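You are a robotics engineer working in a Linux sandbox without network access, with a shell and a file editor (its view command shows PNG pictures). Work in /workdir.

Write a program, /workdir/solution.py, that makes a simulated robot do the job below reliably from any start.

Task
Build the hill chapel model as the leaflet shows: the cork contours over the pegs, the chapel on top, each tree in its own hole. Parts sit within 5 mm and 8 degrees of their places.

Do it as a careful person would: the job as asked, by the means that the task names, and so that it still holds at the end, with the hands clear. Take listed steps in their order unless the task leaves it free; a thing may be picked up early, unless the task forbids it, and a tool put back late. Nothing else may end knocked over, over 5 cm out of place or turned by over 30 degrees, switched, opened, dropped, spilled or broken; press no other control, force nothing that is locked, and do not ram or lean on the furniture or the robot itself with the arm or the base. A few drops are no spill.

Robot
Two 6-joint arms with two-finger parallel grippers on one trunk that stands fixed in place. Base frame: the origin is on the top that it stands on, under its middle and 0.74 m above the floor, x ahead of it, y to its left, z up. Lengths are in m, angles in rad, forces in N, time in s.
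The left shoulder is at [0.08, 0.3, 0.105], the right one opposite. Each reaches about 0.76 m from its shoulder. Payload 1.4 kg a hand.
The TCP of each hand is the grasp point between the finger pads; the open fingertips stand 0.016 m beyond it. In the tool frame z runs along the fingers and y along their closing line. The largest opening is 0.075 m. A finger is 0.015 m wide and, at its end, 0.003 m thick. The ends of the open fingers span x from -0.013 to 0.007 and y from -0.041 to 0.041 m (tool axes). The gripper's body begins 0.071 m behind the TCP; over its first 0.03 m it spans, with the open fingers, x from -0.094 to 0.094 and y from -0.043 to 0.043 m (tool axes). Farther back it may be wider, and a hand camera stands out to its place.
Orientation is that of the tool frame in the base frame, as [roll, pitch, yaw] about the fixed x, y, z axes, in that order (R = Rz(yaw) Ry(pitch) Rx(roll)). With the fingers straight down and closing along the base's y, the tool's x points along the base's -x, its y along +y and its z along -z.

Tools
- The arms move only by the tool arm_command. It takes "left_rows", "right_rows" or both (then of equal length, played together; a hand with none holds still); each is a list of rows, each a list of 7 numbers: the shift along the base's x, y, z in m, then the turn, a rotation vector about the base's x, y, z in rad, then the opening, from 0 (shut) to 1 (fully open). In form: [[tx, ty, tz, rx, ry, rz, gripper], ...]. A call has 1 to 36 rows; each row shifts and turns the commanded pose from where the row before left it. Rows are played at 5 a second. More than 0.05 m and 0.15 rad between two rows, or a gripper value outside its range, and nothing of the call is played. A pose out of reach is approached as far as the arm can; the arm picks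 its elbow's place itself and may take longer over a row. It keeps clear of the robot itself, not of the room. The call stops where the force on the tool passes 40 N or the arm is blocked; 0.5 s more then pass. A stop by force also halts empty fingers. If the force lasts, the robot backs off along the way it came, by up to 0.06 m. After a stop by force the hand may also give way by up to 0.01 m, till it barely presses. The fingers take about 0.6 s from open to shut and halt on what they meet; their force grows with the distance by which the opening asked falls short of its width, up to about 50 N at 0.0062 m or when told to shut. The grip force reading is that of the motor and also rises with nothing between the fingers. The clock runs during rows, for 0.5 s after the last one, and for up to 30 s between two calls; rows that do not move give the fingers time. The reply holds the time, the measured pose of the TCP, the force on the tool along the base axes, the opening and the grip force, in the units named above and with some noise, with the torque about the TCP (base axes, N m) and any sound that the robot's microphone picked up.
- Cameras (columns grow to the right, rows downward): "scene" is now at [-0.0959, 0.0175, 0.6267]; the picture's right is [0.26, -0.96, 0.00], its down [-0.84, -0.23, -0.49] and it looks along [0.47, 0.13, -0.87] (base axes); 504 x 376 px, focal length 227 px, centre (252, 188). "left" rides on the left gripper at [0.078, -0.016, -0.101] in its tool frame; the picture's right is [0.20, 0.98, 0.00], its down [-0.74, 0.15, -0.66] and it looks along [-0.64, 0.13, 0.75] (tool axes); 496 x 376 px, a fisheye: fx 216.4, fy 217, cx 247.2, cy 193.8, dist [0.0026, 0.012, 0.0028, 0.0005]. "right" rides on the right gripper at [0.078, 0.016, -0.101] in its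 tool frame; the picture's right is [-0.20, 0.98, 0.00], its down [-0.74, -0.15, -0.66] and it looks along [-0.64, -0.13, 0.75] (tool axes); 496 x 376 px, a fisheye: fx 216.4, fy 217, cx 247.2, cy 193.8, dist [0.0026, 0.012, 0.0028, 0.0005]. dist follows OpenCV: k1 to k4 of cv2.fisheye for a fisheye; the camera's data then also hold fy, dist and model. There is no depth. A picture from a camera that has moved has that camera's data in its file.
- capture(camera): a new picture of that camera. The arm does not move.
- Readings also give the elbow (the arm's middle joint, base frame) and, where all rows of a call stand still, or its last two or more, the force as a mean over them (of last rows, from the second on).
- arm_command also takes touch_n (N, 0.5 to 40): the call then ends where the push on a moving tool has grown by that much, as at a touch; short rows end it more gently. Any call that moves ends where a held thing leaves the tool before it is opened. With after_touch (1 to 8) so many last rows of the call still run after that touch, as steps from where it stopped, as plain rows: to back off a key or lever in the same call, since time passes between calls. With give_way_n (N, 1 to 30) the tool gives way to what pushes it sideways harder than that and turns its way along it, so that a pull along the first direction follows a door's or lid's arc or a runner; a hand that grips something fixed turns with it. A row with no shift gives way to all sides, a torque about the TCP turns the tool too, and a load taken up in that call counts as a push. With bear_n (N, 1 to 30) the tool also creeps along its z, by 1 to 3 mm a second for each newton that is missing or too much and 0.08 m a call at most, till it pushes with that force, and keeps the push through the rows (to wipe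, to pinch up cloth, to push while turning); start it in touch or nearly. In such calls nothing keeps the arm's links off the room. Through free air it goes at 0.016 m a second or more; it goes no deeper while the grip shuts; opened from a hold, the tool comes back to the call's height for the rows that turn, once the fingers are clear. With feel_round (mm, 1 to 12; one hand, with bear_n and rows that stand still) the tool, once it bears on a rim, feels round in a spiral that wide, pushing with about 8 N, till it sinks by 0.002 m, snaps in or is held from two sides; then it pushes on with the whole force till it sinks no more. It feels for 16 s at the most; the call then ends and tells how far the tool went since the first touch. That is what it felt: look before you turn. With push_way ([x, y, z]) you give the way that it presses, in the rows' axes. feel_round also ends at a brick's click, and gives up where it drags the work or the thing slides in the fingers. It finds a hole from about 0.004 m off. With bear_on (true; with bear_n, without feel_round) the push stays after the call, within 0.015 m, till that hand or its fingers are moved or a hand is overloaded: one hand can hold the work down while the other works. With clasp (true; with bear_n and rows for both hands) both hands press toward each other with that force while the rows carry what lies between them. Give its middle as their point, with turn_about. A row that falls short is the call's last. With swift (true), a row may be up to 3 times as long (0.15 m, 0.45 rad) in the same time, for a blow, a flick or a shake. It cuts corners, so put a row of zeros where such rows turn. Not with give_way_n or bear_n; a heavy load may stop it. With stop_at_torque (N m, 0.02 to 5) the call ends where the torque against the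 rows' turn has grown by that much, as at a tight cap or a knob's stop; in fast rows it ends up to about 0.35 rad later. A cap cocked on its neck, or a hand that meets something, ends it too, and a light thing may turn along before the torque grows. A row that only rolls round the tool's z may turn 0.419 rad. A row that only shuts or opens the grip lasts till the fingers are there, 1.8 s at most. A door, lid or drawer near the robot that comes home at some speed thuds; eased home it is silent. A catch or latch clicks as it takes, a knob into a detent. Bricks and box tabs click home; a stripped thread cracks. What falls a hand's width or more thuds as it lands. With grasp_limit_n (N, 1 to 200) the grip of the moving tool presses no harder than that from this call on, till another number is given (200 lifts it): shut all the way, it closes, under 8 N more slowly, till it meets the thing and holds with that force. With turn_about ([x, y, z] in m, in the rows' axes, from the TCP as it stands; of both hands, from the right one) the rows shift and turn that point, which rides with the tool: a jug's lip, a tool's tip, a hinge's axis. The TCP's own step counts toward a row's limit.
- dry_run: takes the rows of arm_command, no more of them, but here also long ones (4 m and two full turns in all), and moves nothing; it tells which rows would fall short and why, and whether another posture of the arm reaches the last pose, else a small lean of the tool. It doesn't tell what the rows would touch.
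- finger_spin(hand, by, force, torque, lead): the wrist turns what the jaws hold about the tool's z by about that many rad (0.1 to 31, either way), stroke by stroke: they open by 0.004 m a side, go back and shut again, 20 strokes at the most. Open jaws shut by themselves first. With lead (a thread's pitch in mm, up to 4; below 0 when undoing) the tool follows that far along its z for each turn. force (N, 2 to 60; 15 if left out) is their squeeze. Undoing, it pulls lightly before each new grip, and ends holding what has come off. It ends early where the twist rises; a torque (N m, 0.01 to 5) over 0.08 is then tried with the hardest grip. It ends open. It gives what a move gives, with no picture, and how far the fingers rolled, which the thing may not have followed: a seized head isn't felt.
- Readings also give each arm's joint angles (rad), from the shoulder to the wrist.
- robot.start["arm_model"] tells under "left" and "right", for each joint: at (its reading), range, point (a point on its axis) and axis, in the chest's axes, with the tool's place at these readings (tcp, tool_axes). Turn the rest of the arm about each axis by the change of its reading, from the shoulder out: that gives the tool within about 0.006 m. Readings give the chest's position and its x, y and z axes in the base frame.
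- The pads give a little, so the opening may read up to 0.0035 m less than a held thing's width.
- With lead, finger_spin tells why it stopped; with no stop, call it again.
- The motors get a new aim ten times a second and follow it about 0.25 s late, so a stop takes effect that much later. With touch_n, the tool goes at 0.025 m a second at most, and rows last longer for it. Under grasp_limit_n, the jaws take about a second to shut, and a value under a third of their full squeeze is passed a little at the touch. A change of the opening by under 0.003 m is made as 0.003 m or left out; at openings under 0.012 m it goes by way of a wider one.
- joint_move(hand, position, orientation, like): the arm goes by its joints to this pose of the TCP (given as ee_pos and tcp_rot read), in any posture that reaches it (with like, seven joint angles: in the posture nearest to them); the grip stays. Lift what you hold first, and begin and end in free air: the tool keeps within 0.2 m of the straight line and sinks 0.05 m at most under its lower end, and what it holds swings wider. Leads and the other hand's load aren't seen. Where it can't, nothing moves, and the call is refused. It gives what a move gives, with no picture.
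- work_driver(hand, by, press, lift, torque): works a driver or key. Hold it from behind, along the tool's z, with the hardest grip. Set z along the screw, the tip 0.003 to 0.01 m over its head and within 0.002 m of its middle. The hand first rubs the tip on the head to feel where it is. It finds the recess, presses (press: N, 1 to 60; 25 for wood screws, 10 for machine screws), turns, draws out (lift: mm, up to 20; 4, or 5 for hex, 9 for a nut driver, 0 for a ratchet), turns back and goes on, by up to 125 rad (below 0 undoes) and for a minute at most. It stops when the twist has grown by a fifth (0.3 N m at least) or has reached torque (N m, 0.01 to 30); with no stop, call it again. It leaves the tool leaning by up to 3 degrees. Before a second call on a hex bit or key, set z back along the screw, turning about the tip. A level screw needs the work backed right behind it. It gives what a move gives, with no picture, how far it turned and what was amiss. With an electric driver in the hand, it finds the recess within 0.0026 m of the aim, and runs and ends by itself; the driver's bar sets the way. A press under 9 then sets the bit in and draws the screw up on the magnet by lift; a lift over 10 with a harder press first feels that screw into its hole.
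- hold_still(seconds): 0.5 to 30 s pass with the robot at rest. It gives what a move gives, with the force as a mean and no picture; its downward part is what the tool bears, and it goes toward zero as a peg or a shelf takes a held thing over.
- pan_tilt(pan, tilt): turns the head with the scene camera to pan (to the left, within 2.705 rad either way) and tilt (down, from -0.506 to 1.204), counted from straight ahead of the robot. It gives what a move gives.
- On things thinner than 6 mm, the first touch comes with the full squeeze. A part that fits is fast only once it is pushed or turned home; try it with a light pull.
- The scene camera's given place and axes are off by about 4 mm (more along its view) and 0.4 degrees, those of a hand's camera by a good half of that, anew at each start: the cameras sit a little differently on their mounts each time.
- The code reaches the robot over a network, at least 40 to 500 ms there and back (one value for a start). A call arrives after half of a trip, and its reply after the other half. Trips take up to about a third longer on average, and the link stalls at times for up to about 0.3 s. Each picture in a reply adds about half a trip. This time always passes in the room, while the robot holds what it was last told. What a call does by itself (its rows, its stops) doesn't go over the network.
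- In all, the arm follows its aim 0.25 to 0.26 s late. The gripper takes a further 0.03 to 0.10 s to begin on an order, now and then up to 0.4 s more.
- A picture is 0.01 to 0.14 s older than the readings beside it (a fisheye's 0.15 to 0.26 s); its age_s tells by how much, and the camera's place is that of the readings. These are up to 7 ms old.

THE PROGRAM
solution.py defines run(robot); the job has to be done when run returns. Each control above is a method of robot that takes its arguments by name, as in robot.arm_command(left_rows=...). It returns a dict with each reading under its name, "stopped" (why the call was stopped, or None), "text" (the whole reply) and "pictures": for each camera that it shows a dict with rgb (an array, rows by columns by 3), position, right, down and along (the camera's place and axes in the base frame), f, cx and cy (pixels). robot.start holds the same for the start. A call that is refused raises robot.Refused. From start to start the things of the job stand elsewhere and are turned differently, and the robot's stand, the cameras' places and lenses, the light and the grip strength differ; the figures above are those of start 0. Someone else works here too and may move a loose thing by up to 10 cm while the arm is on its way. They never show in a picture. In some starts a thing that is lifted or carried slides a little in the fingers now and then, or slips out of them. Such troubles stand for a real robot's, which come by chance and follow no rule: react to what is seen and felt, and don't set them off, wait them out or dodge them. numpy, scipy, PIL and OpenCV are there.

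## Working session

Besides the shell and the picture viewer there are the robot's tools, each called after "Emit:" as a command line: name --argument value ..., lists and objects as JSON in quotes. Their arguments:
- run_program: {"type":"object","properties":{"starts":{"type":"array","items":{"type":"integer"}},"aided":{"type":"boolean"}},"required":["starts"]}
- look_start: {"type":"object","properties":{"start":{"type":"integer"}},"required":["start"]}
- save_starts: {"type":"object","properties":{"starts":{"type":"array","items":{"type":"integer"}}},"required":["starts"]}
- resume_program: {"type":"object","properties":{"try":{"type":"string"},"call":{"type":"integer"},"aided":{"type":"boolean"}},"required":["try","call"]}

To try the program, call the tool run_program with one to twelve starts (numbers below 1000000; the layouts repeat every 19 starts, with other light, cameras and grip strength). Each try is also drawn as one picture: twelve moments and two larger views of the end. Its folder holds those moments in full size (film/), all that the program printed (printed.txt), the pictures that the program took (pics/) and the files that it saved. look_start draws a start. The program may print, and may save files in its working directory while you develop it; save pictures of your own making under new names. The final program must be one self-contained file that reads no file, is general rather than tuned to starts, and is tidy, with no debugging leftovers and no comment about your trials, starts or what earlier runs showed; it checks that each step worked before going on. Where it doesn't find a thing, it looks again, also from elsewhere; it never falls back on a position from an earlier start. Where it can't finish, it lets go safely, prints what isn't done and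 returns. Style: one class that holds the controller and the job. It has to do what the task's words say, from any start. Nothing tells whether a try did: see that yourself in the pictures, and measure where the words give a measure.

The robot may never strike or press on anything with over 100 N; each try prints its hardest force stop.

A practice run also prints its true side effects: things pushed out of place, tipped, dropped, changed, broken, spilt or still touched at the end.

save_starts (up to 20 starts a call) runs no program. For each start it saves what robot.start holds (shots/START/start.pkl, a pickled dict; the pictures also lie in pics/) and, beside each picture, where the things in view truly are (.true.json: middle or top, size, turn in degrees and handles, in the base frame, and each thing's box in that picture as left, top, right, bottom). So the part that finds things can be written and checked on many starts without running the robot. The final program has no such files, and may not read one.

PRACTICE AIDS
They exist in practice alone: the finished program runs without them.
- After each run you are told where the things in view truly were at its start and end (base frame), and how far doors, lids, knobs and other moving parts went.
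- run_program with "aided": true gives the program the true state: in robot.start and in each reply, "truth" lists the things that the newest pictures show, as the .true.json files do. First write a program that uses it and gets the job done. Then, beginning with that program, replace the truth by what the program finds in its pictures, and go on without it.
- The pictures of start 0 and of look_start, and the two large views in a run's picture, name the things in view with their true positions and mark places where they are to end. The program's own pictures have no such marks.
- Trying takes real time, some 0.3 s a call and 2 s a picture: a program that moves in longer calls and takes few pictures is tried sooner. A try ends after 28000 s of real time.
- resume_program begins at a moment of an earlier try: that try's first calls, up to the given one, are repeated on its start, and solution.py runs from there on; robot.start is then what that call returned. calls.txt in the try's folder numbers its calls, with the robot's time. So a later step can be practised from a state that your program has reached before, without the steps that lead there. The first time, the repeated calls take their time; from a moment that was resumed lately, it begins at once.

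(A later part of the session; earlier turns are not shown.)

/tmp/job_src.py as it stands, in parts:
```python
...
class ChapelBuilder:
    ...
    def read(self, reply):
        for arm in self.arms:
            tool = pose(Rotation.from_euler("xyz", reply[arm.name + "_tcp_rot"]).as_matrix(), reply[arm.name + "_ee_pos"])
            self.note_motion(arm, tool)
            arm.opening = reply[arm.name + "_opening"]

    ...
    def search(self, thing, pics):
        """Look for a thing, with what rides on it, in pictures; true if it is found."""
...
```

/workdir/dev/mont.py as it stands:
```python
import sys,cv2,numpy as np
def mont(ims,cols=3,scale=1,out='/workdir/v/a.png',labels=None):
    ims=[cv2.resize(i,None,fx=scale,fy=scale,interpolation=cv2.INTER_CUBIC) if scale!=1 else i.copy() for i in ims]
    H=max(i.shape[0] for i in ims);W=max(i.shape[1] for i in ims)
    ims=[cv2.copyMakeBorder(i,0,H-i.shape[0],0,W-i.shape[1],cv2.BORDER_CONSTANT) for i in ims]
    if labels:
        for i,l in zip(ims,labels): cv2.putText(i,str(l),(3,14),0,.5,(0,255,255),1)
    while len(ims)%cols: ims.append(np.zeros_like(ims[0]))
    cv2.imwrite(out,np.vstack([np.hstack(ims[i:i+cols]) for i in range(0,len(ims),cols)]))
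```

```bash
cd /workdir/src; cat b_see.py
```

```text
# --------------------------------------------------------------------------------------- pictures

GAMMA, SHADING = 1.8, 0.35
CONTRAST = np.array([[0.2, 0.2, 0.2], [0.7, -0.7, 0], [0.4, 0.4, -0.8]])
PAINT = {name: 100 * np.exp(green + np.array([red - 0.11, 0, blue + 0.08])) for name, (red, blue, green) in COLOURS.items()}


def given_pose(data):
    axes = np.array([data["right"], data["down"], data["along"]]).T
    return pose(Rotation.from_matrix(axes).as_matrix(), data["position"])


def picture(data, table=None):
    """A picture with its lens. T is the camera's pose, blockers are the solids in front of it, and
    table marks the cells of the grid that lie on the table."""
    rgb = np.asarray(data["rgb"], np.float32)
    return Record(rgb=rgb, light=cv2.GaussianBlur((rgb / 255) ** GAMMA, (0, 0), 0.5), T=given_pose(data),
                  focal=np.array([data["f"], data.get("fy", data["f"])]), centre=np.array([data["cx"], data["cy"]]),
                  fisheye=np.array(data["dist"]) if data.get("model") == "fisheye" else None,
                  blockers=[], table=table)


def bulge(pic, angle):
    return np.polyval(np.r_[pic.fisheye[::-1], 1], angle ** 2)


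def project(pic, points):
    P = (points - pic.T[:3, 3]) @ pic.T[:3, :3]
    if pic.fisheye is None:
        return P[..., :2] / np.maximum(P[..., 2:], 1e-3) * pic.focal + pic.centre
    radius = np.hypot(P[..., 0], P[..., 1]) + 1e-12
    angle = np.arctan2(radius, P[..., 2])
    return P[..., :2] * (angle * bulge(pic, angle) / radius)[..., None] * pic.focal + pic.centre


def rays(pic, pixels):
    flat = (pixels - pic.centre) / pic.focal
    radius = norm(flat, axis=-1, keepdims=True) + 1e-12
    angle = np.arctan(radius) if pic.fisheye is None else radius
    for _ in range(0 if pic.fisheye is None else 5):
        angle = radius / bulge(pic, angle)
    return np.concatenate([flat * np.sin(angle) / radius, np.cos(angle)], -1) @ pic.T[:3, :3].T


def ground(eye, directions):
    """Where rays meet the table's plane."""
    return eye + directions * (eye[2] / np.maximum(-directions[..., 2:], 1e-3))


def in_frame(pic, pixels):
    inside = ((pixels > 3) & (pixels < np.array(pic.rgb.shape[1::-1]) - 4)).all(-1)
    return inside if pic.fisheye is None else inside & (norm(pixels - pic.centre, axis=-1) < 236)


def lookup(image, pixels, how=cv2.INTER_CUBIC):
    return cv2.remap(image, pixels.astype(np.float32), None, how, borderMode=cv2.BORDER_REPLICATE)


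def crossing(piece, origin, directions):
    """Where rays enter and leave a convex piece, and through which planes."""
    slopes = directions @ piece.planes[:, :3].T
    slopes[abs(slopes) < 1e-9] = 1e-9
    hits = -(piece.planes[:, :3] @ origin + piece.planes[:, 3]) / slopes
    enter, leave = np.where(slopes < 0, hits, -np.inf), np.where(slopes > 0, hits, np.inf)
    return enter.max(1), leave.min(1), enter.argmax(1), leave.argmin(1)


def cast(solids, eye, directions):
    """Depth and colour of the first solid that each ray meets (infinite and the table's for none)."""
    depth, colour = np.full(len(directions), np.inf), np.tile(PAINT["table"], (len(directions), 1))
    for solid in solids:
        axes = solid.T[:3, :3]
        origin, local = (eye - solid.T[:3, 3]) @ axes, directions @ axes
        for piece in solid.shape.pieces:
            toward = piece.middle - origin
            ahead = local @ toward
            near = np.flatnonzero((toward @ toward - ahead ** 2 < piece.radius ** 2) & (ahead > -piece.radius))
            if not len(near):
                continue
            enter, leave, face, _ = crossing(piece, origin, local[near])
            shade = 0.62 + 0.38 * np.maximum(piece.planes[face, :3] @ axes[2], 0)
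            for hole in piece.holes:
                hit = np.flatnonzero(enter < leave)
                into, out_of = crossing(hole, origin, local[near[hit]])[:2]
                through = (into <= enter[hit] + 1e-5) & (enter[hit] < out_of)
                enter[hit[through]], shade[hit[through]] = out_of[through], 0.4
            first = (enter < leave) & (enter > 0.012) & (enter < depth[near])
            depth[near[first]] = enter[first]
            colour[near[first]] = PAINT[piece.colour] * shade[first, None]
    return depth, colour


def predict(pic, solids, directions):
    """Like cast, for a picture's rays, with the floor beyond the table's edge."""
    depth, colours = cast(solids, pic.T[:3, 3], directions)
    if pic.table is not None:
        colours[np.isinf(depth) & ~pic.table[cells_at(ground(pic.T[:3, 3], directions))]] = PAINT["floor"]
    return depth, colours


def outline_segments(piece, eye):
    """The edges of a piece; of a round one, its silhouette as seen from eye."""
    if not piece.smooth:
        return piece.starts, piece.ends
    corners, ahead = piece.rings.reshape(-1, 3), piece.middle - eye
    flat = (corners - eye) / ((corners - eye) @ ahead)[:, None] @ np.linalg.svd(ahead[None])[2][1:].T
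    rim = corners[cv2.convexHull(flat.astype(np.float32), returnPoints=False).ravel()]
    return rim, np.roll(rim, -1, 0)


def expected_edges(pic, targets, blockers):
    """Points on the edges that the targets should show, with the change of colour across each."""
    eye, solids, starts, ends, owners = pic.T[:3, 3], targets + blockers, [], [], []
    for number, solid in enumerate(targets):
        local_eye = apply(inverse(solid.T), eye[None])[0]
        for part in [part for piece in solid.shape.pieces for part in (piece, *piece.holes)]:
            a, b = outline_segments(part, local_eye)
            starts.append(apply(solid.T, a))
            ends.append(apply(solid.T, b))
            owners += [number] * len(a)
    starts, ends = np.vstack(starts), np.vstack(ends)
    lengths = norm(project(pic, starts) - project(pic, ends), axis=1)
    points, segment = along(starts, ends, np.clip(lengths // 3 + (lengths > 1), 0, 60).astype(int))
    pixels, ranges = project(pic, points), norm(points - eye, axis=1)
    keep = np.flatnonzero(in_frame(pic, pixels))
    keep = keep[cast(solids, eye, (points - eye)[keep] / ranges[keep, None])[0] > ranges[keep] - 0.0012]
    points, segment, pixels, ranges = points[keep], segment[keep], pixels[keep], ranges[keep]
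    motion = np.stack([project(pic, points + 1e-6 * axis) - pixels for axis in (X, Y, Z)], -1) * 1e6
    across = (motion @ (ends - starts)[segment, :, None])[:, ::-1, 0] * (-1, 1)
    across /= norm(across, axis=1, keepdims=True) + 1e-12
    beside = pixels + np.array([-2, -0.6, 0.6, 2])[:, None, None] * across
    colours = predict(pic, solids, rays(pic, beside.reshape(-1, 2)))[1].reshape(4, -1, 3) @ CONTRAST.T
    before, step, after = np.diff(colours, axis=0)
    strength, owner = norm(step, axis=1), np.array(owners, int)[segment]
    clean = (strength > 7) & (norm(before, axis=1) + norm(after, axis=1) < 0.6 * strength)
    slope = (across[:, None] @ motion)[:, 0]
    slack = np.array([solid.shape.slack for solid in targets])[owner]
    edges = dict(pixel=pixels, across=across, step=step, strength=strength, owner=owner, shading=SHADING * colours[..., 0].max(0),
                 twist=np.c_[slope, np.cross(points, slope)], noise=np.hypot(0.35, slack * pic.focal[0] / ranges))
    return Record(**{key: values[clean] for key, values in edges.items()})


def seen_edges(pic, edges, reach):
    """How many pixels across from each expected edge point a like edge lies, and how clear it is."""
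    if not len(reach):
        return np.zeros(0), np.zeros(0)
    offsets, row = np.arange(-reach.max() - 1.5, reach.max() + 1.6, 0.5), np.arange(len(reach))
    lines = edges.pixel[:, None] + offsets[:, None] * edges.across[:, None]
    sideways = edges.across[:, None, ::-1] * (1, -1)
    light = np.maximum(sum(lookup(pic.light, lines + k * sideways) for k in (-1, 0, 1)) / 3, 1e-4)
    profile = 255 * light ** (1 / GAMMA) @ CONTRAST.T
    steps, offsets = profile[:, 4:] - profile[:, :-4], offsets[2:-2]
    step, strength, shading = edges.step[:, None], edges.strength[:, None], edges.shading[:, None, None]
    shaded = step + np.clip(steps - step, -shading, shading) * X
    likeness = np.maximum((steps * step).sum(2) / strength, (steps * shaded).sum(2) / np.maximum(norm(shaded, axis=2), 0.5 * strength))
    quality = np.maximum(likeness, 0) ** 2 / (norm(steps, axis=2) + 1e-6)
    away = offsets[1:-1] / reach[:, None]
    peaks = (likeness[:, 1:-1] >= likeness[:, :-2]) & (likeness[:, 1:-1] > likeness[:, 2:]) & (abs(away) <= 1)
    votes = peaks * np.minimum(quality[:, 1:-1], 0.8 * strength) * np.exp(-0.5 * away ** 2)
    best = votes.argmax(1) + 1
    quality = quality[row, best] * (votes.max(1) > 0)
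    # Blur is symmetric in linear light, so the edge's place is refined there.
    steps = light[:, 4:] - light[:, :-4]
    rise = (steps @ (steps[row, best] / light[row, best + 2])[:, :, None])[..., 0]
    for _ in range(2):
        uphill = 1 * (rise[row, best + 1] > rise[row, best]) - (rise[row, best - 1] > rise[row, best])
        best = np.clip(best + uphill, 1, len(offsets) - 2)
    a, b, c = rise[row, best - 1], rise[row, best], rise[row, best + 1]
    found = offsets[best] + np.clip(0.25 * (a - c) / np.minimum(a - 2 * b + c, -1e-9), -0.5, 0.5)
    return found, np.minimum(quality / 12, 1) * (quality > np.maximum(2.5, 0.15 * edges.strength))


def robust_step(rows, errors, clarity, noise, reach, prior, start):
    """A Kalman step that ignores outliers; rows and errors were taken at the offset start.

    Gives the pull (prior @ pull is the new offset), the information and the errors that remain."""
    errors, step = errors + rows @ start, start
    for share in np.geomspace(0.5, 0.12, 6):
        outlier = (errors - rows @ step) / np.maximum(1.5 * noise, share * reach)
        weights = clarity / ((1 + outlier ** 2) * np.maximum(noise, reach / 6)) ** 2
        information = rows.T @ (rows * weights[:, None])
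        pull = np.linalg.solve(np.eye(len(prior)) + information @ prior, rows.T @ (weights * errors))
        step = prior @ pull
    return pull, information, errors - rows @ step


def agreement(edges, errors, clarity, count):
    """For each of count owners, how many of its edge points were found and how many were expected."""
    weight = np.minimum(edges.strength / 20, 1)
    found = (clarity > 0) & (abs(errors) < np.minimum(2 * edges.noise, 3))
    return np.bincount(edges.owner, weight * found, count), np.bincount(edges.owner, weight, count)


def fit_alone(body, T, sigmas, pics):
    """Fit one shape to pictures with known cameras: its pose and its edge points found and expected."""
    start, prior = T, np.diag(np.square(sigmas))
    for span in (2.0, 1.2, 0.7, 0.35, 0):
        parts = []
        for pic in pics:
            edges = expected_edges(pic, [Record(shape=body, T=T)], pic.blockers)
            rows = edges.twist @ lever(np.eye(3), T[:3, 3])
            reach = np.clip(span * norm(rows * sigmas, axis=1), 2, 24)
            edges.noise += 0.2
            parts.append((rows, *seen_edges(pic, edges, reach), edges.noise, reach, edges.strength, edges.owner))
        rows, errors, clarity, noise, reach, strength, owner = map(np.concatenate, zip(*parts))
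        pull, _, errors = robust_step(rows, errors, clarity, noise, reach, prior, between(start, T))
        T = nudged(start, prior @ pull)
    found, expected = agreement(Record(strength=strength, noise=noise, owner=owner), errors, clarity, 1)
    return T, found[0], expected[0]


# ---------------------------------------------------------------------------------- finding things

CELL = 0.004
GRID = np.stack(np.meshgrid(np.arange(0, 1.0, CELL), np.arange(-0.7, 0.9, CELL), indexing="ij"), -1)


def tones_of(rgb):
    red, green, blue = np.moveaxis(np.log(rgb + 2), -1, 0)
    return np.stack([red - green, blue - green, green], -1)


def prepare_search(pic, known):
    """Note the depths and colours that the known solids give, and how the picture's colours differ from the table's."""
    pixels = np.stack(np.meshgrid(*map(np.arange, pic.rgb.shape[1::-1])), -1)[::2, ::2]
    directions, tones = rays(pic, pixels), tones_of(cv2.GaussianBlur(pic.rgb, (0, 0), 0.7))
    depth, colours = predict(pic, known, directions.reshape(-1, 3))
    depth, colours = depth.reshape(pixels.shape[:2]), colours.reshape(directions.shape)
    near = np.isinf(depth) & in_frame(pic, pixels) & (norm(ground(pic.T[:3, 3], directions) - (0.35, 0.1, 0), axis=-1) < 0.5)
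    bare = tones[::2, ::2][near if near.sum() > 200 else in_frame(pic, pixels)]
    blueness = bare[:, 1] - bare[:, 0]
    pic.tones = tones[::2, ::2] - np.median(bare[blueness >= np.percentile(blueness, 60)], 0)
    pic.backdrop = tones_of(colours) - tones_of(PAINT["table"])
    pic.depth = cv2.erode(np.float32(np.minimum(depth, 9)), np.ones((3, 3)))


def colour_maps(pics, colour, points):
    """How far the pictures show a colour at a 2D array of points, and how far what lies behind them."""
    def odds(tones, mean):
        return np.exp(-0.5 * (((tones - mean) / (abs(mean) * (0.2, 0.2, 0) + (0.045, 0.045, 0.4))) ** 2).sum(-1))

    total, weights = 0, 1e-6
    for pic in pics:
        both = np.dstack([odds(pic.tones, np.subtract(COLOURS[colour], (0, 0, 0.15))), odds(pic.tones, pic.backdrop)])
        pixels, ranges = project(pic, points), norm(points - pic.T[:3, 3], axis=-1)
        weight = (in_frame(pic, pixels) & (ranges < lookup(pic.depth, pixels / 2, cv2.INTER_NEAREST) + 0.003)) / ranges ** 2
        shares = lookup(both / (both.sum(2, keepdims=True) + 0.03), pixels / 2, cv2.INTER_LINEAR)
        total, weights = total + weight * np.moveaxis(shares, -1, 0), weights + weight
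    return np.float32(total / weights)


def level(grid, z):
    return np.dstack([grid, np.broadcast_to(z, grid.shape[:2])])


def hull_of(cells):
    """The mask of the grid's cells inside the hull of a list of cells."""
    return cv2.fillConvexPoly(np.zeros(GRID.shape[:2], np.uint8), cv2.convexHull(np.int32(cells[:, ::-1])), 1) > 0


def grown(mask, margin):
    """A mask of the grid's cells widened by a margin, or narrowed by one below zero."""
    kernel = np.ones((2 * round(abs(margin) / CELL) + 1,) * 2)
    return (cv2.dilate if margin > 0 else cv2.erode)(np.uint8(mask), kernel) > 0


def table_cells(pics):
    """The cells of the grid that lie on the table, and those of them that are seen to be bare."""
    bare = grown(colour_maps(pics, "floor", level(GRID, 0))[1] > 0.6, -0.008)
    _, patches, sizes, _ = cv2.connectedComponentsWithStats(np.uint8(bare))
    bare &= sizes[patches, cv2.CC_STAT_AREA] > 0.03 * bare.sum()
    return grown(hull_of(np.argwhere(bare)) if bare.any() else ~bare, 0.008), grown(bare, 0.008)


def cells_at(points):
    """The index of the grid's cells under points."""
    cells = np.clip(np.round((points[..., :2] - GRID[0, 0]) / CELL).astype(int), 0, np.array(GRID.shape[:2]) - 1)
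    return cells[..., 0], cells[..., 1]


def by_colour(body):
    """A shape's pieces in groups of one colour, without the small ones."""
    return {colour: Record(pieces=[piece for piece in body.pieces if piece.colour == colour])
            for colour in sorted({piece.colour for piece in body.pieces} - {"wood", "bark", "glass"})}


def upright_poses(body, turns, pics, allowed, count):
    """The upright poses on allowed cells of the table whose level sections match the colours best."""
    crop = tuple(slice(max(cells.min() - int(body.radius / CELL), 0), cells.max() + int(body.radius / CELL))
                 for cells in np.nonzero(allowed))
    grid, allowed = GRID[crop], allowed[crop]
    height, size = body.corners[:, 2].max(), int((norm(body.corners[:, :2], axis=1).max() + 0.016) / CELL)
    cells = np.stack(np.meshgrid(*[np.arange(-size, size + 1) * CELL] * 2, indexing="ij"), -1)
    shares = (0.9,) if height < 0.015 else (0.02, 0.08) if height > 0.2 else (0.15, 0.28, 0.45, 0.6)
    sections = []
    for z in height * np.array(shares):
        for colour, part in by_colour(body).items():
            outside = distance(part, level(cells, z))
            inside, ring = outside < 0.0005, (outside > 0.002) & (outside < 0.012)
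            if inside.sum() > 6:
                kernel = (inside / inside.sum() - ring / ring.sum()).astype(np.float32)
                sections.append((np.subtract(*colour_maps(pics, colour, level(grid, z))), kernel))
    peaks = []
    for yaw in turns:
        warp = cv2.getRotationMatrix2D((size, size), np.degrees(yaw), 1)
        score = sum(cv2.filter2D(colours, -1, cv2.warpAffine(kernel, warp, kernel.shape), borderType=cv2.BORDER_CONSTANT)
                    for colours, kernel in sections) / len(sections)
        for cell in np.argwhere(allowed & (score > 0.2) & (score == cv2.dilate(score, np.ones((9, 9))))):
            peaks.append((score[tuple(cell)], *grid[tuple(cell)], yaw))
    chosen = []
    for _, x, y, yaw in sorted(peaks, reverse=True):
        rivals = [other for u, v, other in chosen if np.hypot(x - u, y - v) < 0.6 * body.radius]
        if len(chosen) < count and len(rivals) < 3 and all(np.cos(yaw - other) < 0.93 for other in rivals):
            chosen.append((x, y, yaw))
    return [shift(x, y) @ spin(Z, yaw) for x, y, yaw in chosen]


def relief_of(solids):
    """The height of the solids over each cell of the grid."""
    eye = np.array([0.4, 0.1, 20])
    directions = unit(level(GRID, 0.03) - eye).reshape(-1, 3)
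    return np.maximum(eye[2] + directions[:, 2] * cast(solids, eye, directions)[0], 0).reshape(GRID.shape[:2])


def dropped(poses, middle, points, relief):
    """The poses lowered onto a relief and tilted so that the middle comes to lie as low as points allow."""
    slopes = np.array(list(product(np.float32(np.linspace(-0.8, 0.8, 17)), repeat=2)))
    points, middles = apply(poses, points), apply(poses, middle[None])
    lifts, levers = np.float32(relief[cells_at(points)] - points[..., 2]), np.float32(points - middles)[..., :2]
    lifts = np.array([(lifts - levers @ slope).max(1) for slope in slopes])
    best = (lifts + 0.002 * norm(slopes, axis=1)[:, None]).argmin(0)
    tilts = Rotation.from_rotvec(np.c_[np.arctan(slopes[best, ::-1]) * (1, -1), 0 * best]).as_matrix()
    return pose(tilts, middles[:, 0] + lifts[best, np.arange(len(best)), None] * Z) @ pose(position=-middles[:, 0]) @ poses


def insides(body):
    """Up to a hundred points that fill a shape."""
    cloud = np.random.default_rng(0).uniform(body.corners.min(0), body.corners.max(0), (500, 3))
    return cloud[distance(body, cloud) < 0][:100]


def novelty(body, poses, pics):
    """For each pose, how much better the shape explains the colours where it is than what is known without it."""
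    cloud = insides(body)
    return sum(np.subtract(*colour_maps(pics, colour, apply(poses, cloud[distance(part, cloud) < 0]))).sum(1)
               for colour, part in by_colour(body).items()) / len(cloud)


def fallen_poses(body, rests, pics, relief, allowed, count):
    """The poses, resting on a relief over allowed cells, whose insides match the colours best."""
    random, cloud = np.random.default_rng(0), insides(body)
    stain = sum(np.subtract(*colour_maps(pics, colour, level(GRID, relief + 0.008))).clip(0) for colour in by_colour(body))
    stain = cv2.GaussianBlur(stain, (0, 0), 0.3 * body.radius / CELL) * allowed
    peaks = cheapest(np.where((stain > 0.3 * stain.max()) & (stain == cv2.dilate(stain, np.ones((15, 15)))), -stain, np.inf), 3)
    if not len(peaks):
        return []
    places = GRID.reshape(-1, 2)[random.choice(peaks, 6000)] + random.normal(0, 0.3 * body.radius, (6000, 2))
    turns, rests = random.uniform(0, 2 * np.pi, 6000), rests[random.integers(len(rests), size=6000)]
    for spread in (0.2, 0.12, 0.06):
        poses = dropped(shift(*places.T) @ spin(Z, turns) @ rests, body.middle, np.vstack([body.dots[::2], cloud]), relief)
        scores, marks, chosen = novelty(body, poses, pics), apply(poses, cloud[:8]), []
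        for _ in range(count):
            chosen.append(scores.argmax())
            scores[norm(marks - marks[chosen[-1]], axis=2).mean(1) < 0.2 * body.radius] = -np.inf
        parents = np.repeat(chosen, 100)
        jitter = random.normal(0, spread, (len(parents), 3)) * (0.5 * body.radius, 0.5 * body.radius, 1)
        places, turns, rests = places[parents] + jitter[:, :2], turns[parents] + jitter[:, 2], rests[parents]
    return list(poses[chosen])
```

```bash
cd /workdir/src; cat dbg.py; cat tools.py; cat x7.py
```

```text
import pickle, time, traceback, os
np.set_printoptions(precision=1, suppress=True, linewidth=200)
LOG = open("log.txt", "w", buffering=1)


def short(n): return n.replace('model ', '').replace(' cork contour', '').replace('chapel ', '').replace('hill ', '')
def md(s): return ' '.join('%.1f' % v for v in np.r_[s[:3] * 1e3, np.degrees(s[3:])])


class Recorder:
    def __init__(s, robot):
        s.robot, s.start, s.Refused, s.log, s.n = robot, robot.start, robot.Refused, [("start", {}, s.strip(robot.start))], 0
        s.last = robot.start; s.wall = {}; s.t0 = time.time(); s.c0 = time.process_time(); s.depth = 0; s.time = robot.start.get('time', 0)

    def say(s, *a): print('%3d %5.0f' % (s.n, s.time) + '  ' * s.depth, *a, file=LOG)

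    def strip(s, r):
        r = dict(r)
        r["pictures"] = {k: {a: b for a, b in p.items() if a != "rgb"} for k, p in (r.get("pictures") or {}).items()}
        return r

    def __getattr__(s, name):
        def call(**kw):
            t0 = time.time(); r = getattr(s.robot, name)(**kw); s.wall[name] = s.wall.get(name, 0) + time.time() - t0
            s.n += 1; s.time = r.get('time', s.time)
            s.log.append((name, kw, s.strip(r)))
            s.last = r
            if r.get("stopped"): s.say("STOPPED", r["stopped"])
            for l in r.get('text', '').split('\n'):
                if 'heard' in l or 'out of reach' in l: s.say('SOUND', l)
            return r
        return call

    def save(s):
        print('wall', round(time.time() - s.t0), 'sim', round(s.time), 'cpu', round(time.process_time() - s.c0), 'calls', s.n)
        pickle.dump(s.log, open("log.pkl", "wb"))


def traced(name):
    def method(s, *a, **k):
        R = s.robot
        R.say(name, *[x.name for x in a if hasattr(x, 'name')]); R.depth += 1
        try: r = getattr(ChapelBuilder, name)(s, *a, **k)
        finally: R.depth -= 1
        if r is None or r is False: R.say(name, '->', r)
        return r
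    return method


class Traced(ChapelBuilder):
    for _n in 'approach reach_in pinch drag put carry press set_aside let_go survey review'.split(): locals()[_n] = traced(_n)
    focus = None

    def mount(s, thing, seat):
        s.focus = thing, seat; s.dump()
        r = traced('mount')(s, thing, seat)
        return r

    def dump(s):
        pickle.dump({k: v for k, v in vars(s).items() if k not in ('robot', 'latest')}, open('state%03d.pkl' % s.robot.n, 'wb'))

    def lower(s, *a):
        s.dump()
        return traced('lower')(s, *a)

    def plan(s, thing, seat, waiting=()):
        t0 = time.process_time(); r = super().plan(thing, seat, waiting)
        if not r: s.robot.say('NO PLAN', thing.name, '%.0fs' % (time.process_time() - t0)); s.dump()
        return r

    def perform(s, r):
        T = r.grasp.T[0]
        if r.tow: s.robot.say('plan', r.thing.name, r.arm.name, 'TOW', md(between(s.where(r.thing), s.where(r.thing) @ r.tow.end)))
        else: s.robot.say('plan', r.thing.name, r.arm.name, 'at', T[:3, 3] * 1e3, 'z', T[:3, 2], 'hard %.1f' % r.hardship, 'spot', None if r.spot is None else r.spot[:2, 3] * 1e3)
        focus, s.focus = s.focus, (r.thing, s.focus[1])
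        super().perform(r)
        s.focus = focus

    def find(s, thing):
        s.dump()
        return traced('find')(s, thing)

    def search(s, thing, pics):
        t0 = time.process_time(); r = super().search(thing, pics)
        s.robot.say('search', thing.name, r and md(between(np.eye(4), s.where(thing))), r and getattr(thing.parent, 'name', ''), r and thing.freedom * 1, '%.0fs' % (time.process_time() - t0))
        return r

    def settle(s, arm, T, point, weights, *a, **k):
        e = lambda: md(between(T @ shift(*point), s.where(arm) @ shift(*point)))
        before, n = e(), s.robot.n
        r = super().settle(arm, T, point, weights, *a, **k)
        s.robot.say('settle', before, '=>', e(), 'n', s.robot.n - n, 'F', np.array(s.robot.last.get(arm.name + '_contact_force', 0)).round())
        return r

    def glide(s, arm, poses, *a, **k):
        r = super().glide(arm, poses, *a, **k)
        s.robot.say('glide', md(between(poses[-1], s.where(arm))), 'F', np.array(s.robot.last[arm.name + '_contact_force']).round(), 'open %.1f' % (arm.opening * 1e3))
        return r

    def shove(s, arm, T, point, force):
        super().shove(arm, T, point, force)
        s.robot.say('shove', force, md(between(T, s.where(arm))), 'F', np.array(s.robot.log[-2][2].get(arm.name + '_contact_force', 0)).round())

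    def travel(s, arm, goal, *a, **k):
        r = super().travel(arm, goal, *a, **k)
        s.robot.say('travel', arm.name, r, goal * 57.3, 'err', (arm.q - goal) * 1e3)
        return r

    def absorb(s, data, camera, wanted=None):
        sure = s.sure_things(); thing = s.focus and s.focus[0]
        rel = lambda: inverse(s.where(camera.parent)) @ s.where(thing)
        before = rel() if thing and thing.T is not None else None; B = s.relative(s.board, camera.parent) if s.board.sure else None
        pic = super().absorb(data, camera, wanted)
        out = ['look %.2f' % (sum(pic.found.values()) / max(1, sum(pic.expected.values())))]
        out += ['%s %d/%d' % (n, pic.found[n], pic.expected[n]) for n in pic.found if (thing and n == thing.name) or (pic.expected[n] > 15 and pic.share[n] < .6)]
        out += ['LOST ' + t.name for t in sure if not t.sure]
        if before is not None:
            out += ['| upd', md(between(before, rel()))]
            if thing.parent is not None and thing.parent is not s.rack and s.board.sure:
                off = misfit(thing.kind, s.where(thing), s.goal_of(s.focus[1]))
                if norm(off[:2]) < .01: out += ['| off', md(off)]
        s.robot.say(*out)
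        im = cv2.resize((255 * (pic.rgb / 255.) ** .75).astype(np.uint8)[:, :, ::-1], None, fx=2, fy=2, interpolation=cv2.INTER_CUBIC)
        for u, x, n in zip((pic.edges.pixel + .5) * 2 - .5, pic.errors, pic.edges.noise):
            cv2.circle(im, tuple(np.round(u * 16).astype(int).tolist()), 16, (255, 0, 0) if np.isnan(x) else (0, 255, 0) if abs(x) < 2 * n else (0, 0, 255), -1, cv2.LINE_AA, 4)
        cv2.imwrite('fit%03d.jpg' % s.robot.n, im)
        return pic
import sys,pickle,json,glob,time,os
sys.path.insert(0,'/workdir/dev')
from mont import mont
PARTS=sorted(glob.glob('/workdir/src/[a-f]_*.py'))
def source(): return ''.join(open(p).read() for p in PARTS)
open('/tmp/job_src.py','w').write(source())
exec(compile(source(),'/tmp/job_src.py','exec'))
np.set_printoptions(precision=4,suppress=True,linewidth=170)
def gam(a,g=.75): return (255*(a/255.)**g).astype(np.uint8)[:,:,::-1].copy()
def short(n): return n.replace('model ','').replace(' cork contour','').replace('chapel ','').replace('hill ','')
def truth_of(i):
    t={}
    for f in sorted(glob.glob(f'/workdir/shots/{i}/**/*.true.json',recursive=True)):
        j=json.load(open(f));j=j['things'] if isinstance(j,dict) else j
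        for x in j: t[(x['name'],tuple(x['centre']))]=x
    return list(t.values())
def true_poses(th):
    out={};trees=[]
    for t in th:
        n=short(t['name'])
        if n not in SHAPES: continue
        T=spin(Z,np.radians(t['yaw']));m=SHAPES[n].middle*[1,1,0] if n!='leaflet' else np.zeros(3)
        T[:3,3]=np.r_[t['centre'][:2],t['foot_top_z'][0]]-T[:3,:3]@m
        if n in('spruce','birch'): trees.append((t['centre'][0],n,T))
        else: out[n]=T
    trees.sort(key=lambda a:a[0])
    if len(trees)>=4 and [t[1] for t in trees[:4]]==['spruce','birch','spruce','spruce']:
        d=trees[3][2][:3,3]-trees[0][2][:3,3];R=shift(*trees[2][2][:2,3])@spin(Z,np.arctan2(d[1],d[0]));out['rack']=R
        for n,x in RACK_ROW.items(): out[n]=R@shift(x,0,.004)
    return out
def yaw_of(T): return np.degrees(np.arctan2(T[1,0],T[0,0]))
def err(name,T,U):
    f=360/FOLDS.get(name.split()[0],1);m=SHAPES[name.split()[0]].middle[None]
    return np.r_[(apply(T,m)-apply(U,m))[0]*1e3,(yaw_of(T)-yaw_of(U)+f/2)%f-f/2]
def draw(pic,scale=2):
    im=cv2.resize(gam(pic.rgb),None,fx=scale,fy=scale,interpolation=cv2.INTER_CUBIC)
    for u,x,n in zip((pic.edges.pixel+.5)*scale-.5,pic.errors,pic.edges.noise):
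        cv2.circle(im,tuple(np.round(u*16).astype(int)),8*scale//1,(255,0,0) if np.isnan(x) else (0,255,0) if abs(x)<2*n else (0,0,255),-1,cv2.LINE_AA,4)
    return im
def wire(pic,solids,scale=2,im=None,col=(0,255,255)):
    if im is None: im=cv2.resize(gam(pic.rgb),None,fx=scale,fy=scale,interpolation=cv2.INTER_CUBIC)
    for s in solids:
        for p in s.shape.pieces:
          for q in (p,*p.holes):
            P=along(apply(s.T,q.starts),apply(s.T,q.ends),np.full(len(q.starts),12))[0];u=project(pic,P).reshape(-1,12,2)
            for l in u:
                if in_frame(pic,l).any() and abs(l).max()<2000: cv2.polylines(im,[np.round(((l+.5)*scale-.5)*16).astype(np.int32)],False,col,1,cv2.LINE_AA,4)
    return im
def start_of(i): return pickle.load(open(f'/workdir/shots/{i}/start.pkl','rb'))
def load_log(run):
    d=glob.glob(f'/workdir/runs/{run}*')[0];L=pickle.load(open(d+'/log.pkl','rb'))
    files=sorted([f for f in glob.glob(d+'/pics/*.png') if not os.path.basename(f).startswith('000_')],key=lambda f:int(os.path.basename(f).split('_')[0]))
    for n,(name,kw,r) in enumerate(L):
        for cam,p in r['pictures'].items():
            f=f'{d}/pics/000_{cam}.png' if n==0 else files.pop(0)
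            assert f.endswith(cam+'.png'),(f,cam,n)
            p['rgb']=cv2.imread(f)[:,:,::-1].copy()
    return L
def all_truth(L):
    t={}
    for _,_,r in L:
        for x in r.get('truth',[]): t[(x['name'],tuple(x['centre']))]=x
    return list(t.values())
def replay_survey(run,known=None):
    L=load_log(run);b=ChapelBuilder(Record(start=L[0][2]));U=true_poses(all_truth(L));pics=[]
    for n,T in U.items():
        if known is None or n in known: b.put_node(b.things[n],None,T,FLAT*np.repeat([.002,.02],3))
    for name,kw,r in L[1:]:
        if name=='capture':
            c=kw['camera'];cam=b.scene if c=='scene' else [a for a in b.arms if a.name==c][0].camera
            pics.append(b.absorb(r['pictures'][c],cam))
        else: b.read(r)
    return b,U,pics
def md(s): return ' '.join('%.1f' % v for v in np.r_[s[:3] * 1e3, np.degrees(s[3:])])
def restore(run,n):
    b=ChapelBuilder.__new__(ChapelBuilder);b.care=1.;vars(b).update(pickle.load(open(f'/workdir/runs/{run}/state{n:03d}.pkl','rb')));return b
def replay(b,L,a,z,hook=None):
    for n in range(a+1,z+1):
        name,kw,r=L[n]
        if name=='capture':
            c=kw['camera'];cam=b.scene if c=='scene' else [a for a in b.arms if a.name==c][0].camera
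            if c!='scene' and cam.parent.held: b.loosen(cam.parent.held,SLIDE)
            pic=b.absorb(r['pictures'][c],cam)
            if hook: hook(n,pic,r)
        else: b.read(r)


class Dropper(Traced):
    """Practice: opens the fingers on purpose while a part is carried."""
    plan_drops = None
    phase = None

    def pinch(s, arm, thing, hold, grasp):
        ok = super().pinch(arm, thing, hold, grasp)
        s.phase = None
        if ok and thing.name in s.plan_drops:
            s.phase, s.share = s.plan_drops.pop(thing.name)
        return ok

    def drive(s, arm, waypoints, pace=0.012, grip=None, free=True):
        callers = [f.name for f in traceback.extract_stack()[-8:]]
        now = 'lift' if 'withdraw' in callers else 'travel' if 'travel' in callers else 'hover' if 'lower' in callers else None
        if not (arm.held and len(waypoints) and s.phase and now == s.phase):
            return super().drive(arm, waypoints, pace, grip, free)
        s.phase = None
        q = np.vstack([arm.q, waypoints])
        length = np.r_[0, np.cumsum(norm(np.diff(links(q)[:, -1, :3, 3], axis=0), axis=1))]
        at = s.share * length[-1]
        cut = np.array([np.interp(at, length, column) for column in q.T])
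        super().drive(arm, [*q[1:][length[1:] < at], cut], pace, None, free)
        s.robot.say('DROP', arm.held.name, now, 'at', s.middle_of(arm.held) * 1e3)
        super().drive(arm, [], grip=min(arm.width + 0.012, 0.075))
        super().drive(arm, [], grip=0)
        return False


def run(robot):
    R = Recorder(robot)
    random = np.random.default_rng(int(np.asarray(robot.start['pictures']['scene']['rgb']).sum()) + SEED)
    b = Dropper(R)
    names = [random.choice(group) for group in GROUPS]
    b.plan_drops = {str(name): (str(random.choice(['lift', 'travel', 'hover'], p=[0.15, 0.7, 0.15])), random.uniform(0.2, 1)) for name in names}
    R.say('drops', b.plan_drops)
    try:
        b.build()
    except Exception:
        traceback.print_exc(file=LOG); print(traceback.format_exc()[-400:])
    finally:
        R.save()


SEED = 0
GROUPS = [list(OUTLINES), list(OUTLINES), ["nave", "tower", "spire"], list(RACK_ROW)]
```

```bash
cd /workdir/runs; ls | tail -14; grep -n "" 021_start79/log.txt | tail -42 | cut -c1-230
```

```text
020_start68
020_start75
021_start76
021_start77
021_start78
021_start79
021_start80
021_start81
021_start82
021_start83
021_start84
021_start85
021_start86
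021_start87
144:105   206       travel left False [-18.6  -0.9  96.1  75.4  27.8 -65.5] err [ 29.8  76.1 -96.3  -8.1 -27.7  72.2]
145:105   206     carry -> None
146:105   206   put -> False
147:105   206   find small
148:106   206     look 0.88 | upd 0.0 0.0 0.0 0.0 0.0 0.0
149:107   206     look 0.72 largest 47/151 large 8/27 | upd -0.4 0.3 0.2 -0.2 0.1 -0.2
150:107   206     search small False False False 5s
151:108   215     travel left True [-31.3 -12.2  97.5  76.5  21.8 -43.8] err [ 0.7 -3.2 -5.   5.4  8.2 -8.3]
152:109   215     look 0.85 | upd -1.1 0.6 0.5 -0.2 -0.1 -0.2
153:109   215     search small 383.6 236.8 50.9 -0.6 -0.3 50.5 baseboard [1 1 1 1 1 1] 5s
154:109   215   press small small at (0.000, 0.000)
155:110   223     travel left True [-15.7   6.6  93.4  72.2  22.5 -63.3] err [-0.8 -4.5  4.5 -5.8  5.8 -0.3]
156:111   223     look 0.73 small 32/62 | upd -0.0 -0.5 -0.1 -0.2 -0.1 -0.1 | off -0.5 -0.6 -9.0 -0.1 -0.5 -0.3
157:112   225     glide 0.1 0.2 -0.4 0.1 0.1 -0.1 F [ 1. -1.  2.] open 43.9
158:113   227     glide 0.7 0.2 2.5 0.1 0.1 0.1 F [ 1. -1.  6.] open 43.9
159:115   230     shove 12 0.8 -0.2 0.6 -0.1 -0.2 0.3 F [-2.  0. 14.]
160:116   232     glide -1.2 2.0 0.1 -0.2 -0.0 0.3 F [-1.  2. -2.] open 43.9
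161:Traceback (most recent call last):
162:  File "solution.py", line 2009, in run
163:    b.build()
164:    ~~~~~~~^^
165:  File "solution.py", line 1827, in build
166:    while self.open_seats() and self.mount(*self.choose(self.open_seats())):
167:                                ~~~~~~~~~~^^^^^^^^^^^^^^^^^^^^^^^^^^^^^^^^^
168:  File "solution.py", line 1898, in mount
169:    r = traced('mount')(s, thing, seat)
170:  File "solution.py", line 1885, in method
171:    try: r = getattr(ChapelBuilder, name)(s, *a, **k)
172:             ~~~~~~~~~~~~~~~~~~~~~~~~~~~~^^^^^^^^^^^^
173:  File "solution.py", line 1801, in mount
174:    self.press(thing, seat)
175:    ~~~~~~~~~~^^^^^^^^^^^^^
176:  File "solution.py", line 1885, in method
177:    try: r = getattr(ChapelBuilder, name)(s, *a, **k)
178:             ~~~~~~~~~~~~~~~~~~~~~~~~~~~~^^^^^^^^^^^^
179:  File "solution.py", line 1697, in press
180:    self.inspect(arm, thing, seat)
181:    ~~~~~~~~~~~~^^^^^^^^^^^^^^^^^^
182:  File "solution.py", line 1679, in inspect
183:    self.put_node(thing, self.board, turned @ shift(z=-max(trials)[1]), sigmas)
184:                                                       ~~~^^^^^^^^
185:ValueError: max() iterable argument is empty
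```

```bash
cd /workdir/runs; grep -n "" 021_start79/log.txt | sed -n 128,146p | cut -c1-230; ls 021_start79 | tr '\n' ' '; cat /workdir/src/m.py; cd /workdir/src; python3 m.py c38 3 0.55 021_start79 106 107 109 111
```

```text
128: 94   179     search small 643.6 277.3 0.0 0.0 0.0 25.7  [1 1 0 0 0 1] 5s
129: 94   179   plan small left at [-5.2 25.7 18.9] z [ 0.5  0.  -0.9] hard 1.4 spot None
130: 94   179   approach left small
131: 95   191     travel left True [ -1.8  55.   35.8  64.2  12.9 -23.3] err [ -1.  -34.4  59.7 -31.1   0.7   5.9]
132: 96   191     look 0.93 small 252/263 | upd 0.1 0.2 0.4 0.0 0.0 -0.0
133: 96   191   reach_in left small
134: 97   193     glide 0.9 -1.3 1.3 0.1 -0.0 -0.1 F [-1.  0.  2.] open 35.0
135: 98   193     look 0.95 small 297/298 | upd -0.3 -0.3 0.6 -0.1 0.1 -0.2
136: 98   193     settle 0.3 -1.3 1.7 0.2 -0.1 -0.3 => 0.3 -1.3 1.7 0.2 -0.1 -0.3 n 0 F 0
137: 99   195     glide 1.5 -0.7 5.5 -0.1 -0.4 -0.0 F [ 6. -1.  1.] open 35.0
138:100   196     settle 1.6 -0.7 5.5 -0.1 -0.4 -0.0 => 0.3 -0.0 0.9 0.1 -0.0 0.3 n 1 F [-0.  0.  0.]
139:100   196   pinch left small
140:102   200   glide -1.2 2.3 0.3 -0.2 -0.0 0.2 F [ 4.  0. -0.] open 17.8
141:102   200   put left small at (0.000, 0.000)
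142:102   200     carry left
143:103   203       DROP small travel at [412.3 232.6 161.6]
144:105   206       travel left False [-18.6  -0.9  96.1  75.4  27.8 -65.5] err [ 29.8  76.1 -96.3  -8.1 -27.7  72.2]
145:105   206     carry -> None
146:105   206   put -> False
calls.txt film film.png fit003.jpg fit005.jpg fit007.jpg fit009.jpg fit011.jpg fit013.jpg fit022.jpg fit024.jpg fit027.jpg fit033.jpg fit037.jpg fit039.jpg fit041.jpg fit048.jpg fit050.jpg fit051.jpg fit056.jpg fit060.jpg fit062.jpg fit064.jpg fit069.jpg fit071.jpg fit074.jpg fit079.jpg fit083.jpg fit085.jpg fit087.jpg fit093.jpg fit094.jpg fit096.jpg fit098.jpg fit106.jpg fit107.jpg fit109.jpg fit111.jpg log.pkl log.txt pics printed.txt solution.py state009.pkl state022.pkl state037.pkl state048.pkl state060.pkl state069.pkl state083.pkl state092.pkl state105.pkl import sys,glob,cv2
sys.path.insert(0,'/workdir/dev')
from mont import mont
# usage: m.py out cols scale run n n n [run n n]
out,cols,scale=sys.argv[1],int(sys.argv[2]),float(sys.argv[3]);ims=[];crop=None
for a in sys.argv[4:]:
    if ',' in a: crop=list(map(int,a.split(',')))
    elif '_' in a or '/' in a: run=a if '/' in a else '/workdir/runs/'+a
    else:
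        im=cv2.imread('%s/fit%03d.jpg'%(run,int(a)))
        if crop: im=im[crop[1]:crop[3],crop[0]:crop[2]]
        im=cv2.resize(im,None,fx=scale,fy=scale,interpolation=cv2.INTER_AREA if scale<1 else cv2.INTER_CUBIC);cv2.putText(im,a,(5,20),0,.7,(255,255,255),2);ims.append(im)
mont(ims,cols,1,f'/workdir/v/{out}.png')
```

```bash
cd /workdir/runs; grep -n "" 021_start81/log.txt | sed -n 55,110p | cut -c1-230
```

```text
55: 31    72     look 0.90 large 352/367 spruce 2 11/22 | upd -1.2 -0.3 -0.7 -0.2 -0.1 0.0
56: 31    72   reach_in left large
57: 32    75     glide -0.7 -1.8 0.9 -0.7 -0.1 -0.3 F [-1.  1.  2.] open 66.5
58: 33    75     look 0.89 large 393/409 spruce 1 5/15 | upd -0.0 -0.3 -0.1 -0.1 0.1 -0.1
59: 33    75     settle -0.5 -1.6 0.8 -0.8 -0.1 -0.4 => -0.5 -1.6 0.8 -0.8 -0.1 -0.4 n 0 F 0
60: 34    77     glide 0.7 -0.4 0.8 0.0 -0.1 0.0 F [-0.  0.  3.] open 66.5
61: 34    77     settle 0.7 -0.4 0.8 0.0 -0.1 0.0 => 0.7 -0.4 0.8 0.0 -0.1 0.0 n 0 F [-0.  0.  3.]
62: 34    77   pinch left large
63: 36    80   glide 1.4 -0.5 -1.7 -0.3 0.0 -0.1 F [ 1.  0. -2.] open 49.4
64: 36    80   put left large at (0.000, 0.000)
65: 36    80     carry left
66: 37    85       travel left True [-17.8   9.2  84.5  82.4  -6.6  26.3] err [-1.8 -8.1 14.1 -7.8  2.8 -4.9]
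67: 38    85       look 0.86 large 322/352 | upd -0.5 0.3 -0.6 -0.1 0.0 0.1 | off -4.6 4.9 110.9 0.3 0.1 0.2
68: 38    85     lower left
69: 39    87       DROP large hover at [402.1 243.5 138.2]
70: 41    90       glide -3.2 3.9 32.8 0.3 0.3 0.2 F [ 1. -1.  0.] open 0.0
71: 41    90     lower -> False
72: 42    92     glide 16.6 -6.0 0.8 -1.2 -3.9 -0.2 F [-2.  0. -1.] open 0.0
73: 42    92   put -> False
74: 42    92   find large
75: 43    92     look 0.85 | upd 0.0 0.0 0.0 0.0 0.0 0.0
76: 44    92     look 0.83 baseboard 125/211 | upd -0.6 -0.3 -0.2 -0.1 -0.0 -0.1
77: 44    92     search large 372.4 226.4 90.7 35.8 18.1 41.2  [1 1 1 1 1 1] 5s
78: 44    92   press large large at (0.000, 0.000)
79: 45   102     travel left True [-12.1  10.5  88.4  77.2  10.7 -56.6] err [-0.6 -3.4  5.6 -8.2 -2.6  5.6]
80: 46   102     look 0.85 large 209/263 | upd -0.4 0.7 -0.1 0.1 0.1 -0.1
81: 47   105     glide -1.2 0.1 0.1 -0.1 0.2 -0.1 F [ 1. -1.  1.] open 44.5
82: 48   108     glide -5.2 1.4 44.6 -0.6 -2.5 -0.2 F [-4.  0. 28.] open 44.5
83: 50   112     shove 12 -8.5 2.0 1.4 0.4 1.9 -0.3 F [ 0.  1. 16.]
84: 51   114     glide 1.8 1.5 -4.4 0.0 0.3 -0.2 F [ 0.  1. -1.] open 44.5
85: 52   114     look 0.73 large 10/129 | upd -0.4 -0.2 -2.0 -0.0 0.4 0.0 | off 0.2 0.2 1.7 13.9 37.9 41.1
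86: 52   114   press -> None
87: 52   114   NO PLAN large 1s
88: 52   114   NO PLAN large 1s
89: 53   128   travel left True [  4.3   3.8  85.3  83.9 -17.5  51.7] err [-1.9  8.8  0.9 -3.   7.1 -3.2]
90: 54   128   look 0.80 large 13/110 | upd -1.6 0.6 -0.3 -0.3 -0.4 -0.0 | off 0.2 0.4 1.2 13.7 37.8 41.2
91: 54   128   NO PLAN large 1s
92: 54   128   NO PLAN large 1s
93: 55   135   travel left True [-5.5 -4.3 94.  74.8 -1.8 -1.7] err [ 4.5  6.6 -7.8 -0.4 -6.2  7.4]
94: 56   135   look 0.84 large 7/89 | upd -0.7 -0.3 0.5 0.1 -0.0 0.0 | off 0.2 0.4 1.2 13.6 37.8 41.1
95: 56   135   NO PLAN large 1s
96: 56   135   NO PLAN large 1s
97: 57   143   travel left True [-15.8   3.9  85.4  83.4  14.7 -55. ] err [ 4.3 -4.1  1.1 -7.  -7.2 12.8]
98: 58   143   look 0.75 large 3/101 | upd -0.0 0.6 -0.1 -0.1 0.1 -0.1 | off 0.2 0.3 1.2 13.7 37.8 41.1
99: 58   143   NO PLAN large 1s
100: 58   143   NO PLAN large 1s
101: 59   152   travel left True [  4.3   3.8  85.4  83.7 -17.3  51.7] err [ -2.8   5.3 -10.3  -0.8   4.3  -5.9]
102: 60   152   look 0.81 large 14/109 | upd -1.6 0.3 -0.6 -0.2 -0.1 -0.0 | off 0.2 0.4 1.1 13.8 37.8 41.2
103: 60   152   NO PLAN large 1s
104: 60   152   NO PLAN large 1s
105: 61   160   travel left True [-5.5 -4.3 94.1 74.7 -1.8 -1.7] err [ 2.5  5.1 -9.4  7.8 -4.1  7.1]
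106: 62   160   look 0.84 large 4/88 | upd -1.0 -0.4 -0.0 0.1 -0.0 -0.0 | off 0.2 0.4 1.1 13.7 37.9 41.2
107: 62   160   NO PLAN large 1s
108: 62   160   NO PLAN large 1s
109: 63   167   travel left True [-15.8   3.8  85.5  83.4  14.7 -55. ] err [ 5.4 -7.2  7.6 -7.1 -9.1 10.9]
110: 64   167   look 0.77 large 6/101 | upd -0.3 0.7 0.1 -0.1 0.1 -0.1 | off 0.2 0.4 1.1 13.7 37.9 41.1
```

View /workdir/v/c38.png

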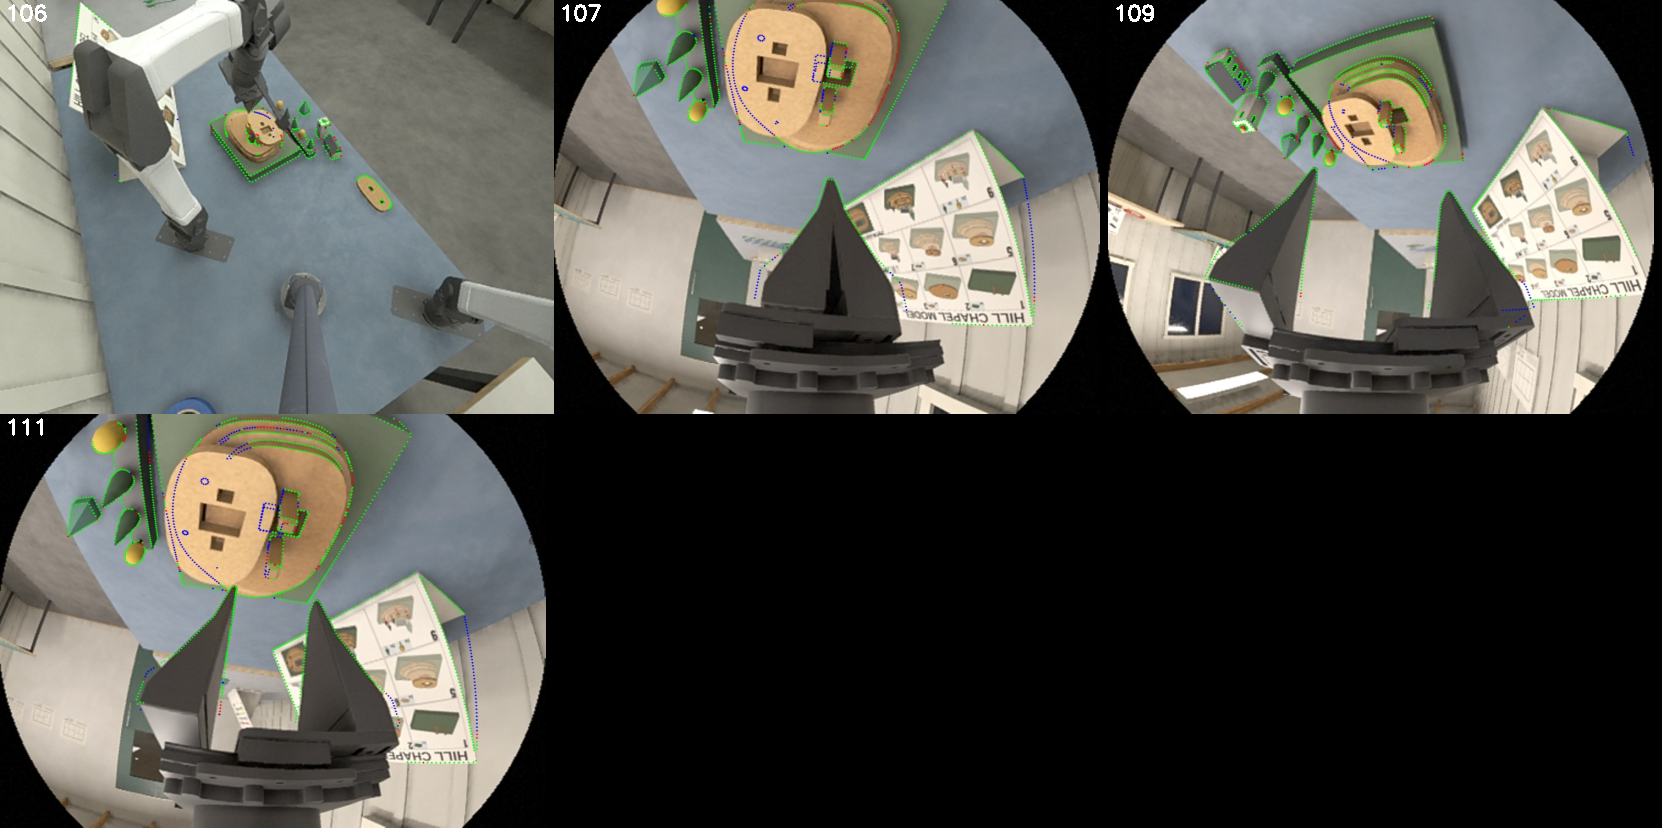

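```bash
cd /workdir/runs; python3 - <<'E'
import glob,re
from collections import defaultdict
d=defaultdict(list)
for f in sorted(glob.glob('01[6-8]_start*/log.txt')+glob.glob('021*/log.txt')):
    L=open(f).read().split('\n');cur=None
    for i,l in enumerate(L):
        m=re.search(r' mount (\S+( \d)?) ',l)
        if m:
            if cur and 'look' in L[i-1]:
                k=re.search(re.escape(cur)+r' (\d+)/(\d+)',L[i-1])
                if k: d[cur.split()[0]].append((int(k[1]),int(k[2])))
            cur=m[1]
for k,v in d.items():
    v.sort(key=lambda p:(p[0]+1)/(p[1]+1))
    print(k,len(v),v[:9],'median',v[len(v)//2])
E
grep -h "mount" 018_start*/log.txt | head -5
```

```text
largest 35 [(233, 292), (247, 309), (239, 297), (247, 303), (237, 289), (238, 289), (252, 301), (226, 258), (232, 259)] median (216, 232)
large 33 [(5, 89), (130, 186), (126, 179), (124, 176), (122, 173), (125, 177), (124, 175), (125, 176), (125, 176)] median (117, 156)
medium 33 [(110, 156), (107, 150), (116, 160), (111, 153), (111, 152), (116, 158), (118, 158), (114, 152), (117, 155)] median (122, 154)
small 31 [(106, 157), (108, 154), (112, 157), (120, 168), (125, 173), (122, 167), (131, 179), (115, 157), (131, 177)] median (105, 129)
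smallest 32 [(102, 114), (100, 111), (99, 109), (101, 111), (97, 106), (109, 119), (116, 126), (121, 131), (110, 119)] median (64, 66)
nave 30 [(104, 144), (89, 119), (92, 119), (96, 124), (105, 133), (102, 129), (104, 130), (105, 130), (111, 137)] median (156, 183)
tower 29 [(135, 158), (133, 154), (136, 156), (139, 158), (135, 153), (120, 136), (138, 155), (115, 129), (111, 124)] median (125, 136)
spire 29 [(53, 73), (58, 77), (53, 70), (22, 29), (60, 78), (54, 68), (61, 75), (57, 70), (54, 65)] median (76, 90)
spruce 59 [(33, 38), (34, 39), (41, 45), (43, 46), (34, 36), (38, 40), (39, 41), (41, 43), (41, 43)] median (39, 39)
birch 25 [(3, 15), (3, 12), (6, 15), (26, 39), (14, 21), (28, 39), (40, 49), (48, 58), (9, 11)] median (44, 50)
  9    29 mount largest largest at (0.000, 0.000)
 83   239 mount large large at (0.000, 0.000)
107   285 mount medium medium at (0.000, 0.000)
136   343 mount small small at (0.000, 0.000)
156   381 mount smallest smallest at (0.000, 0.000)
```

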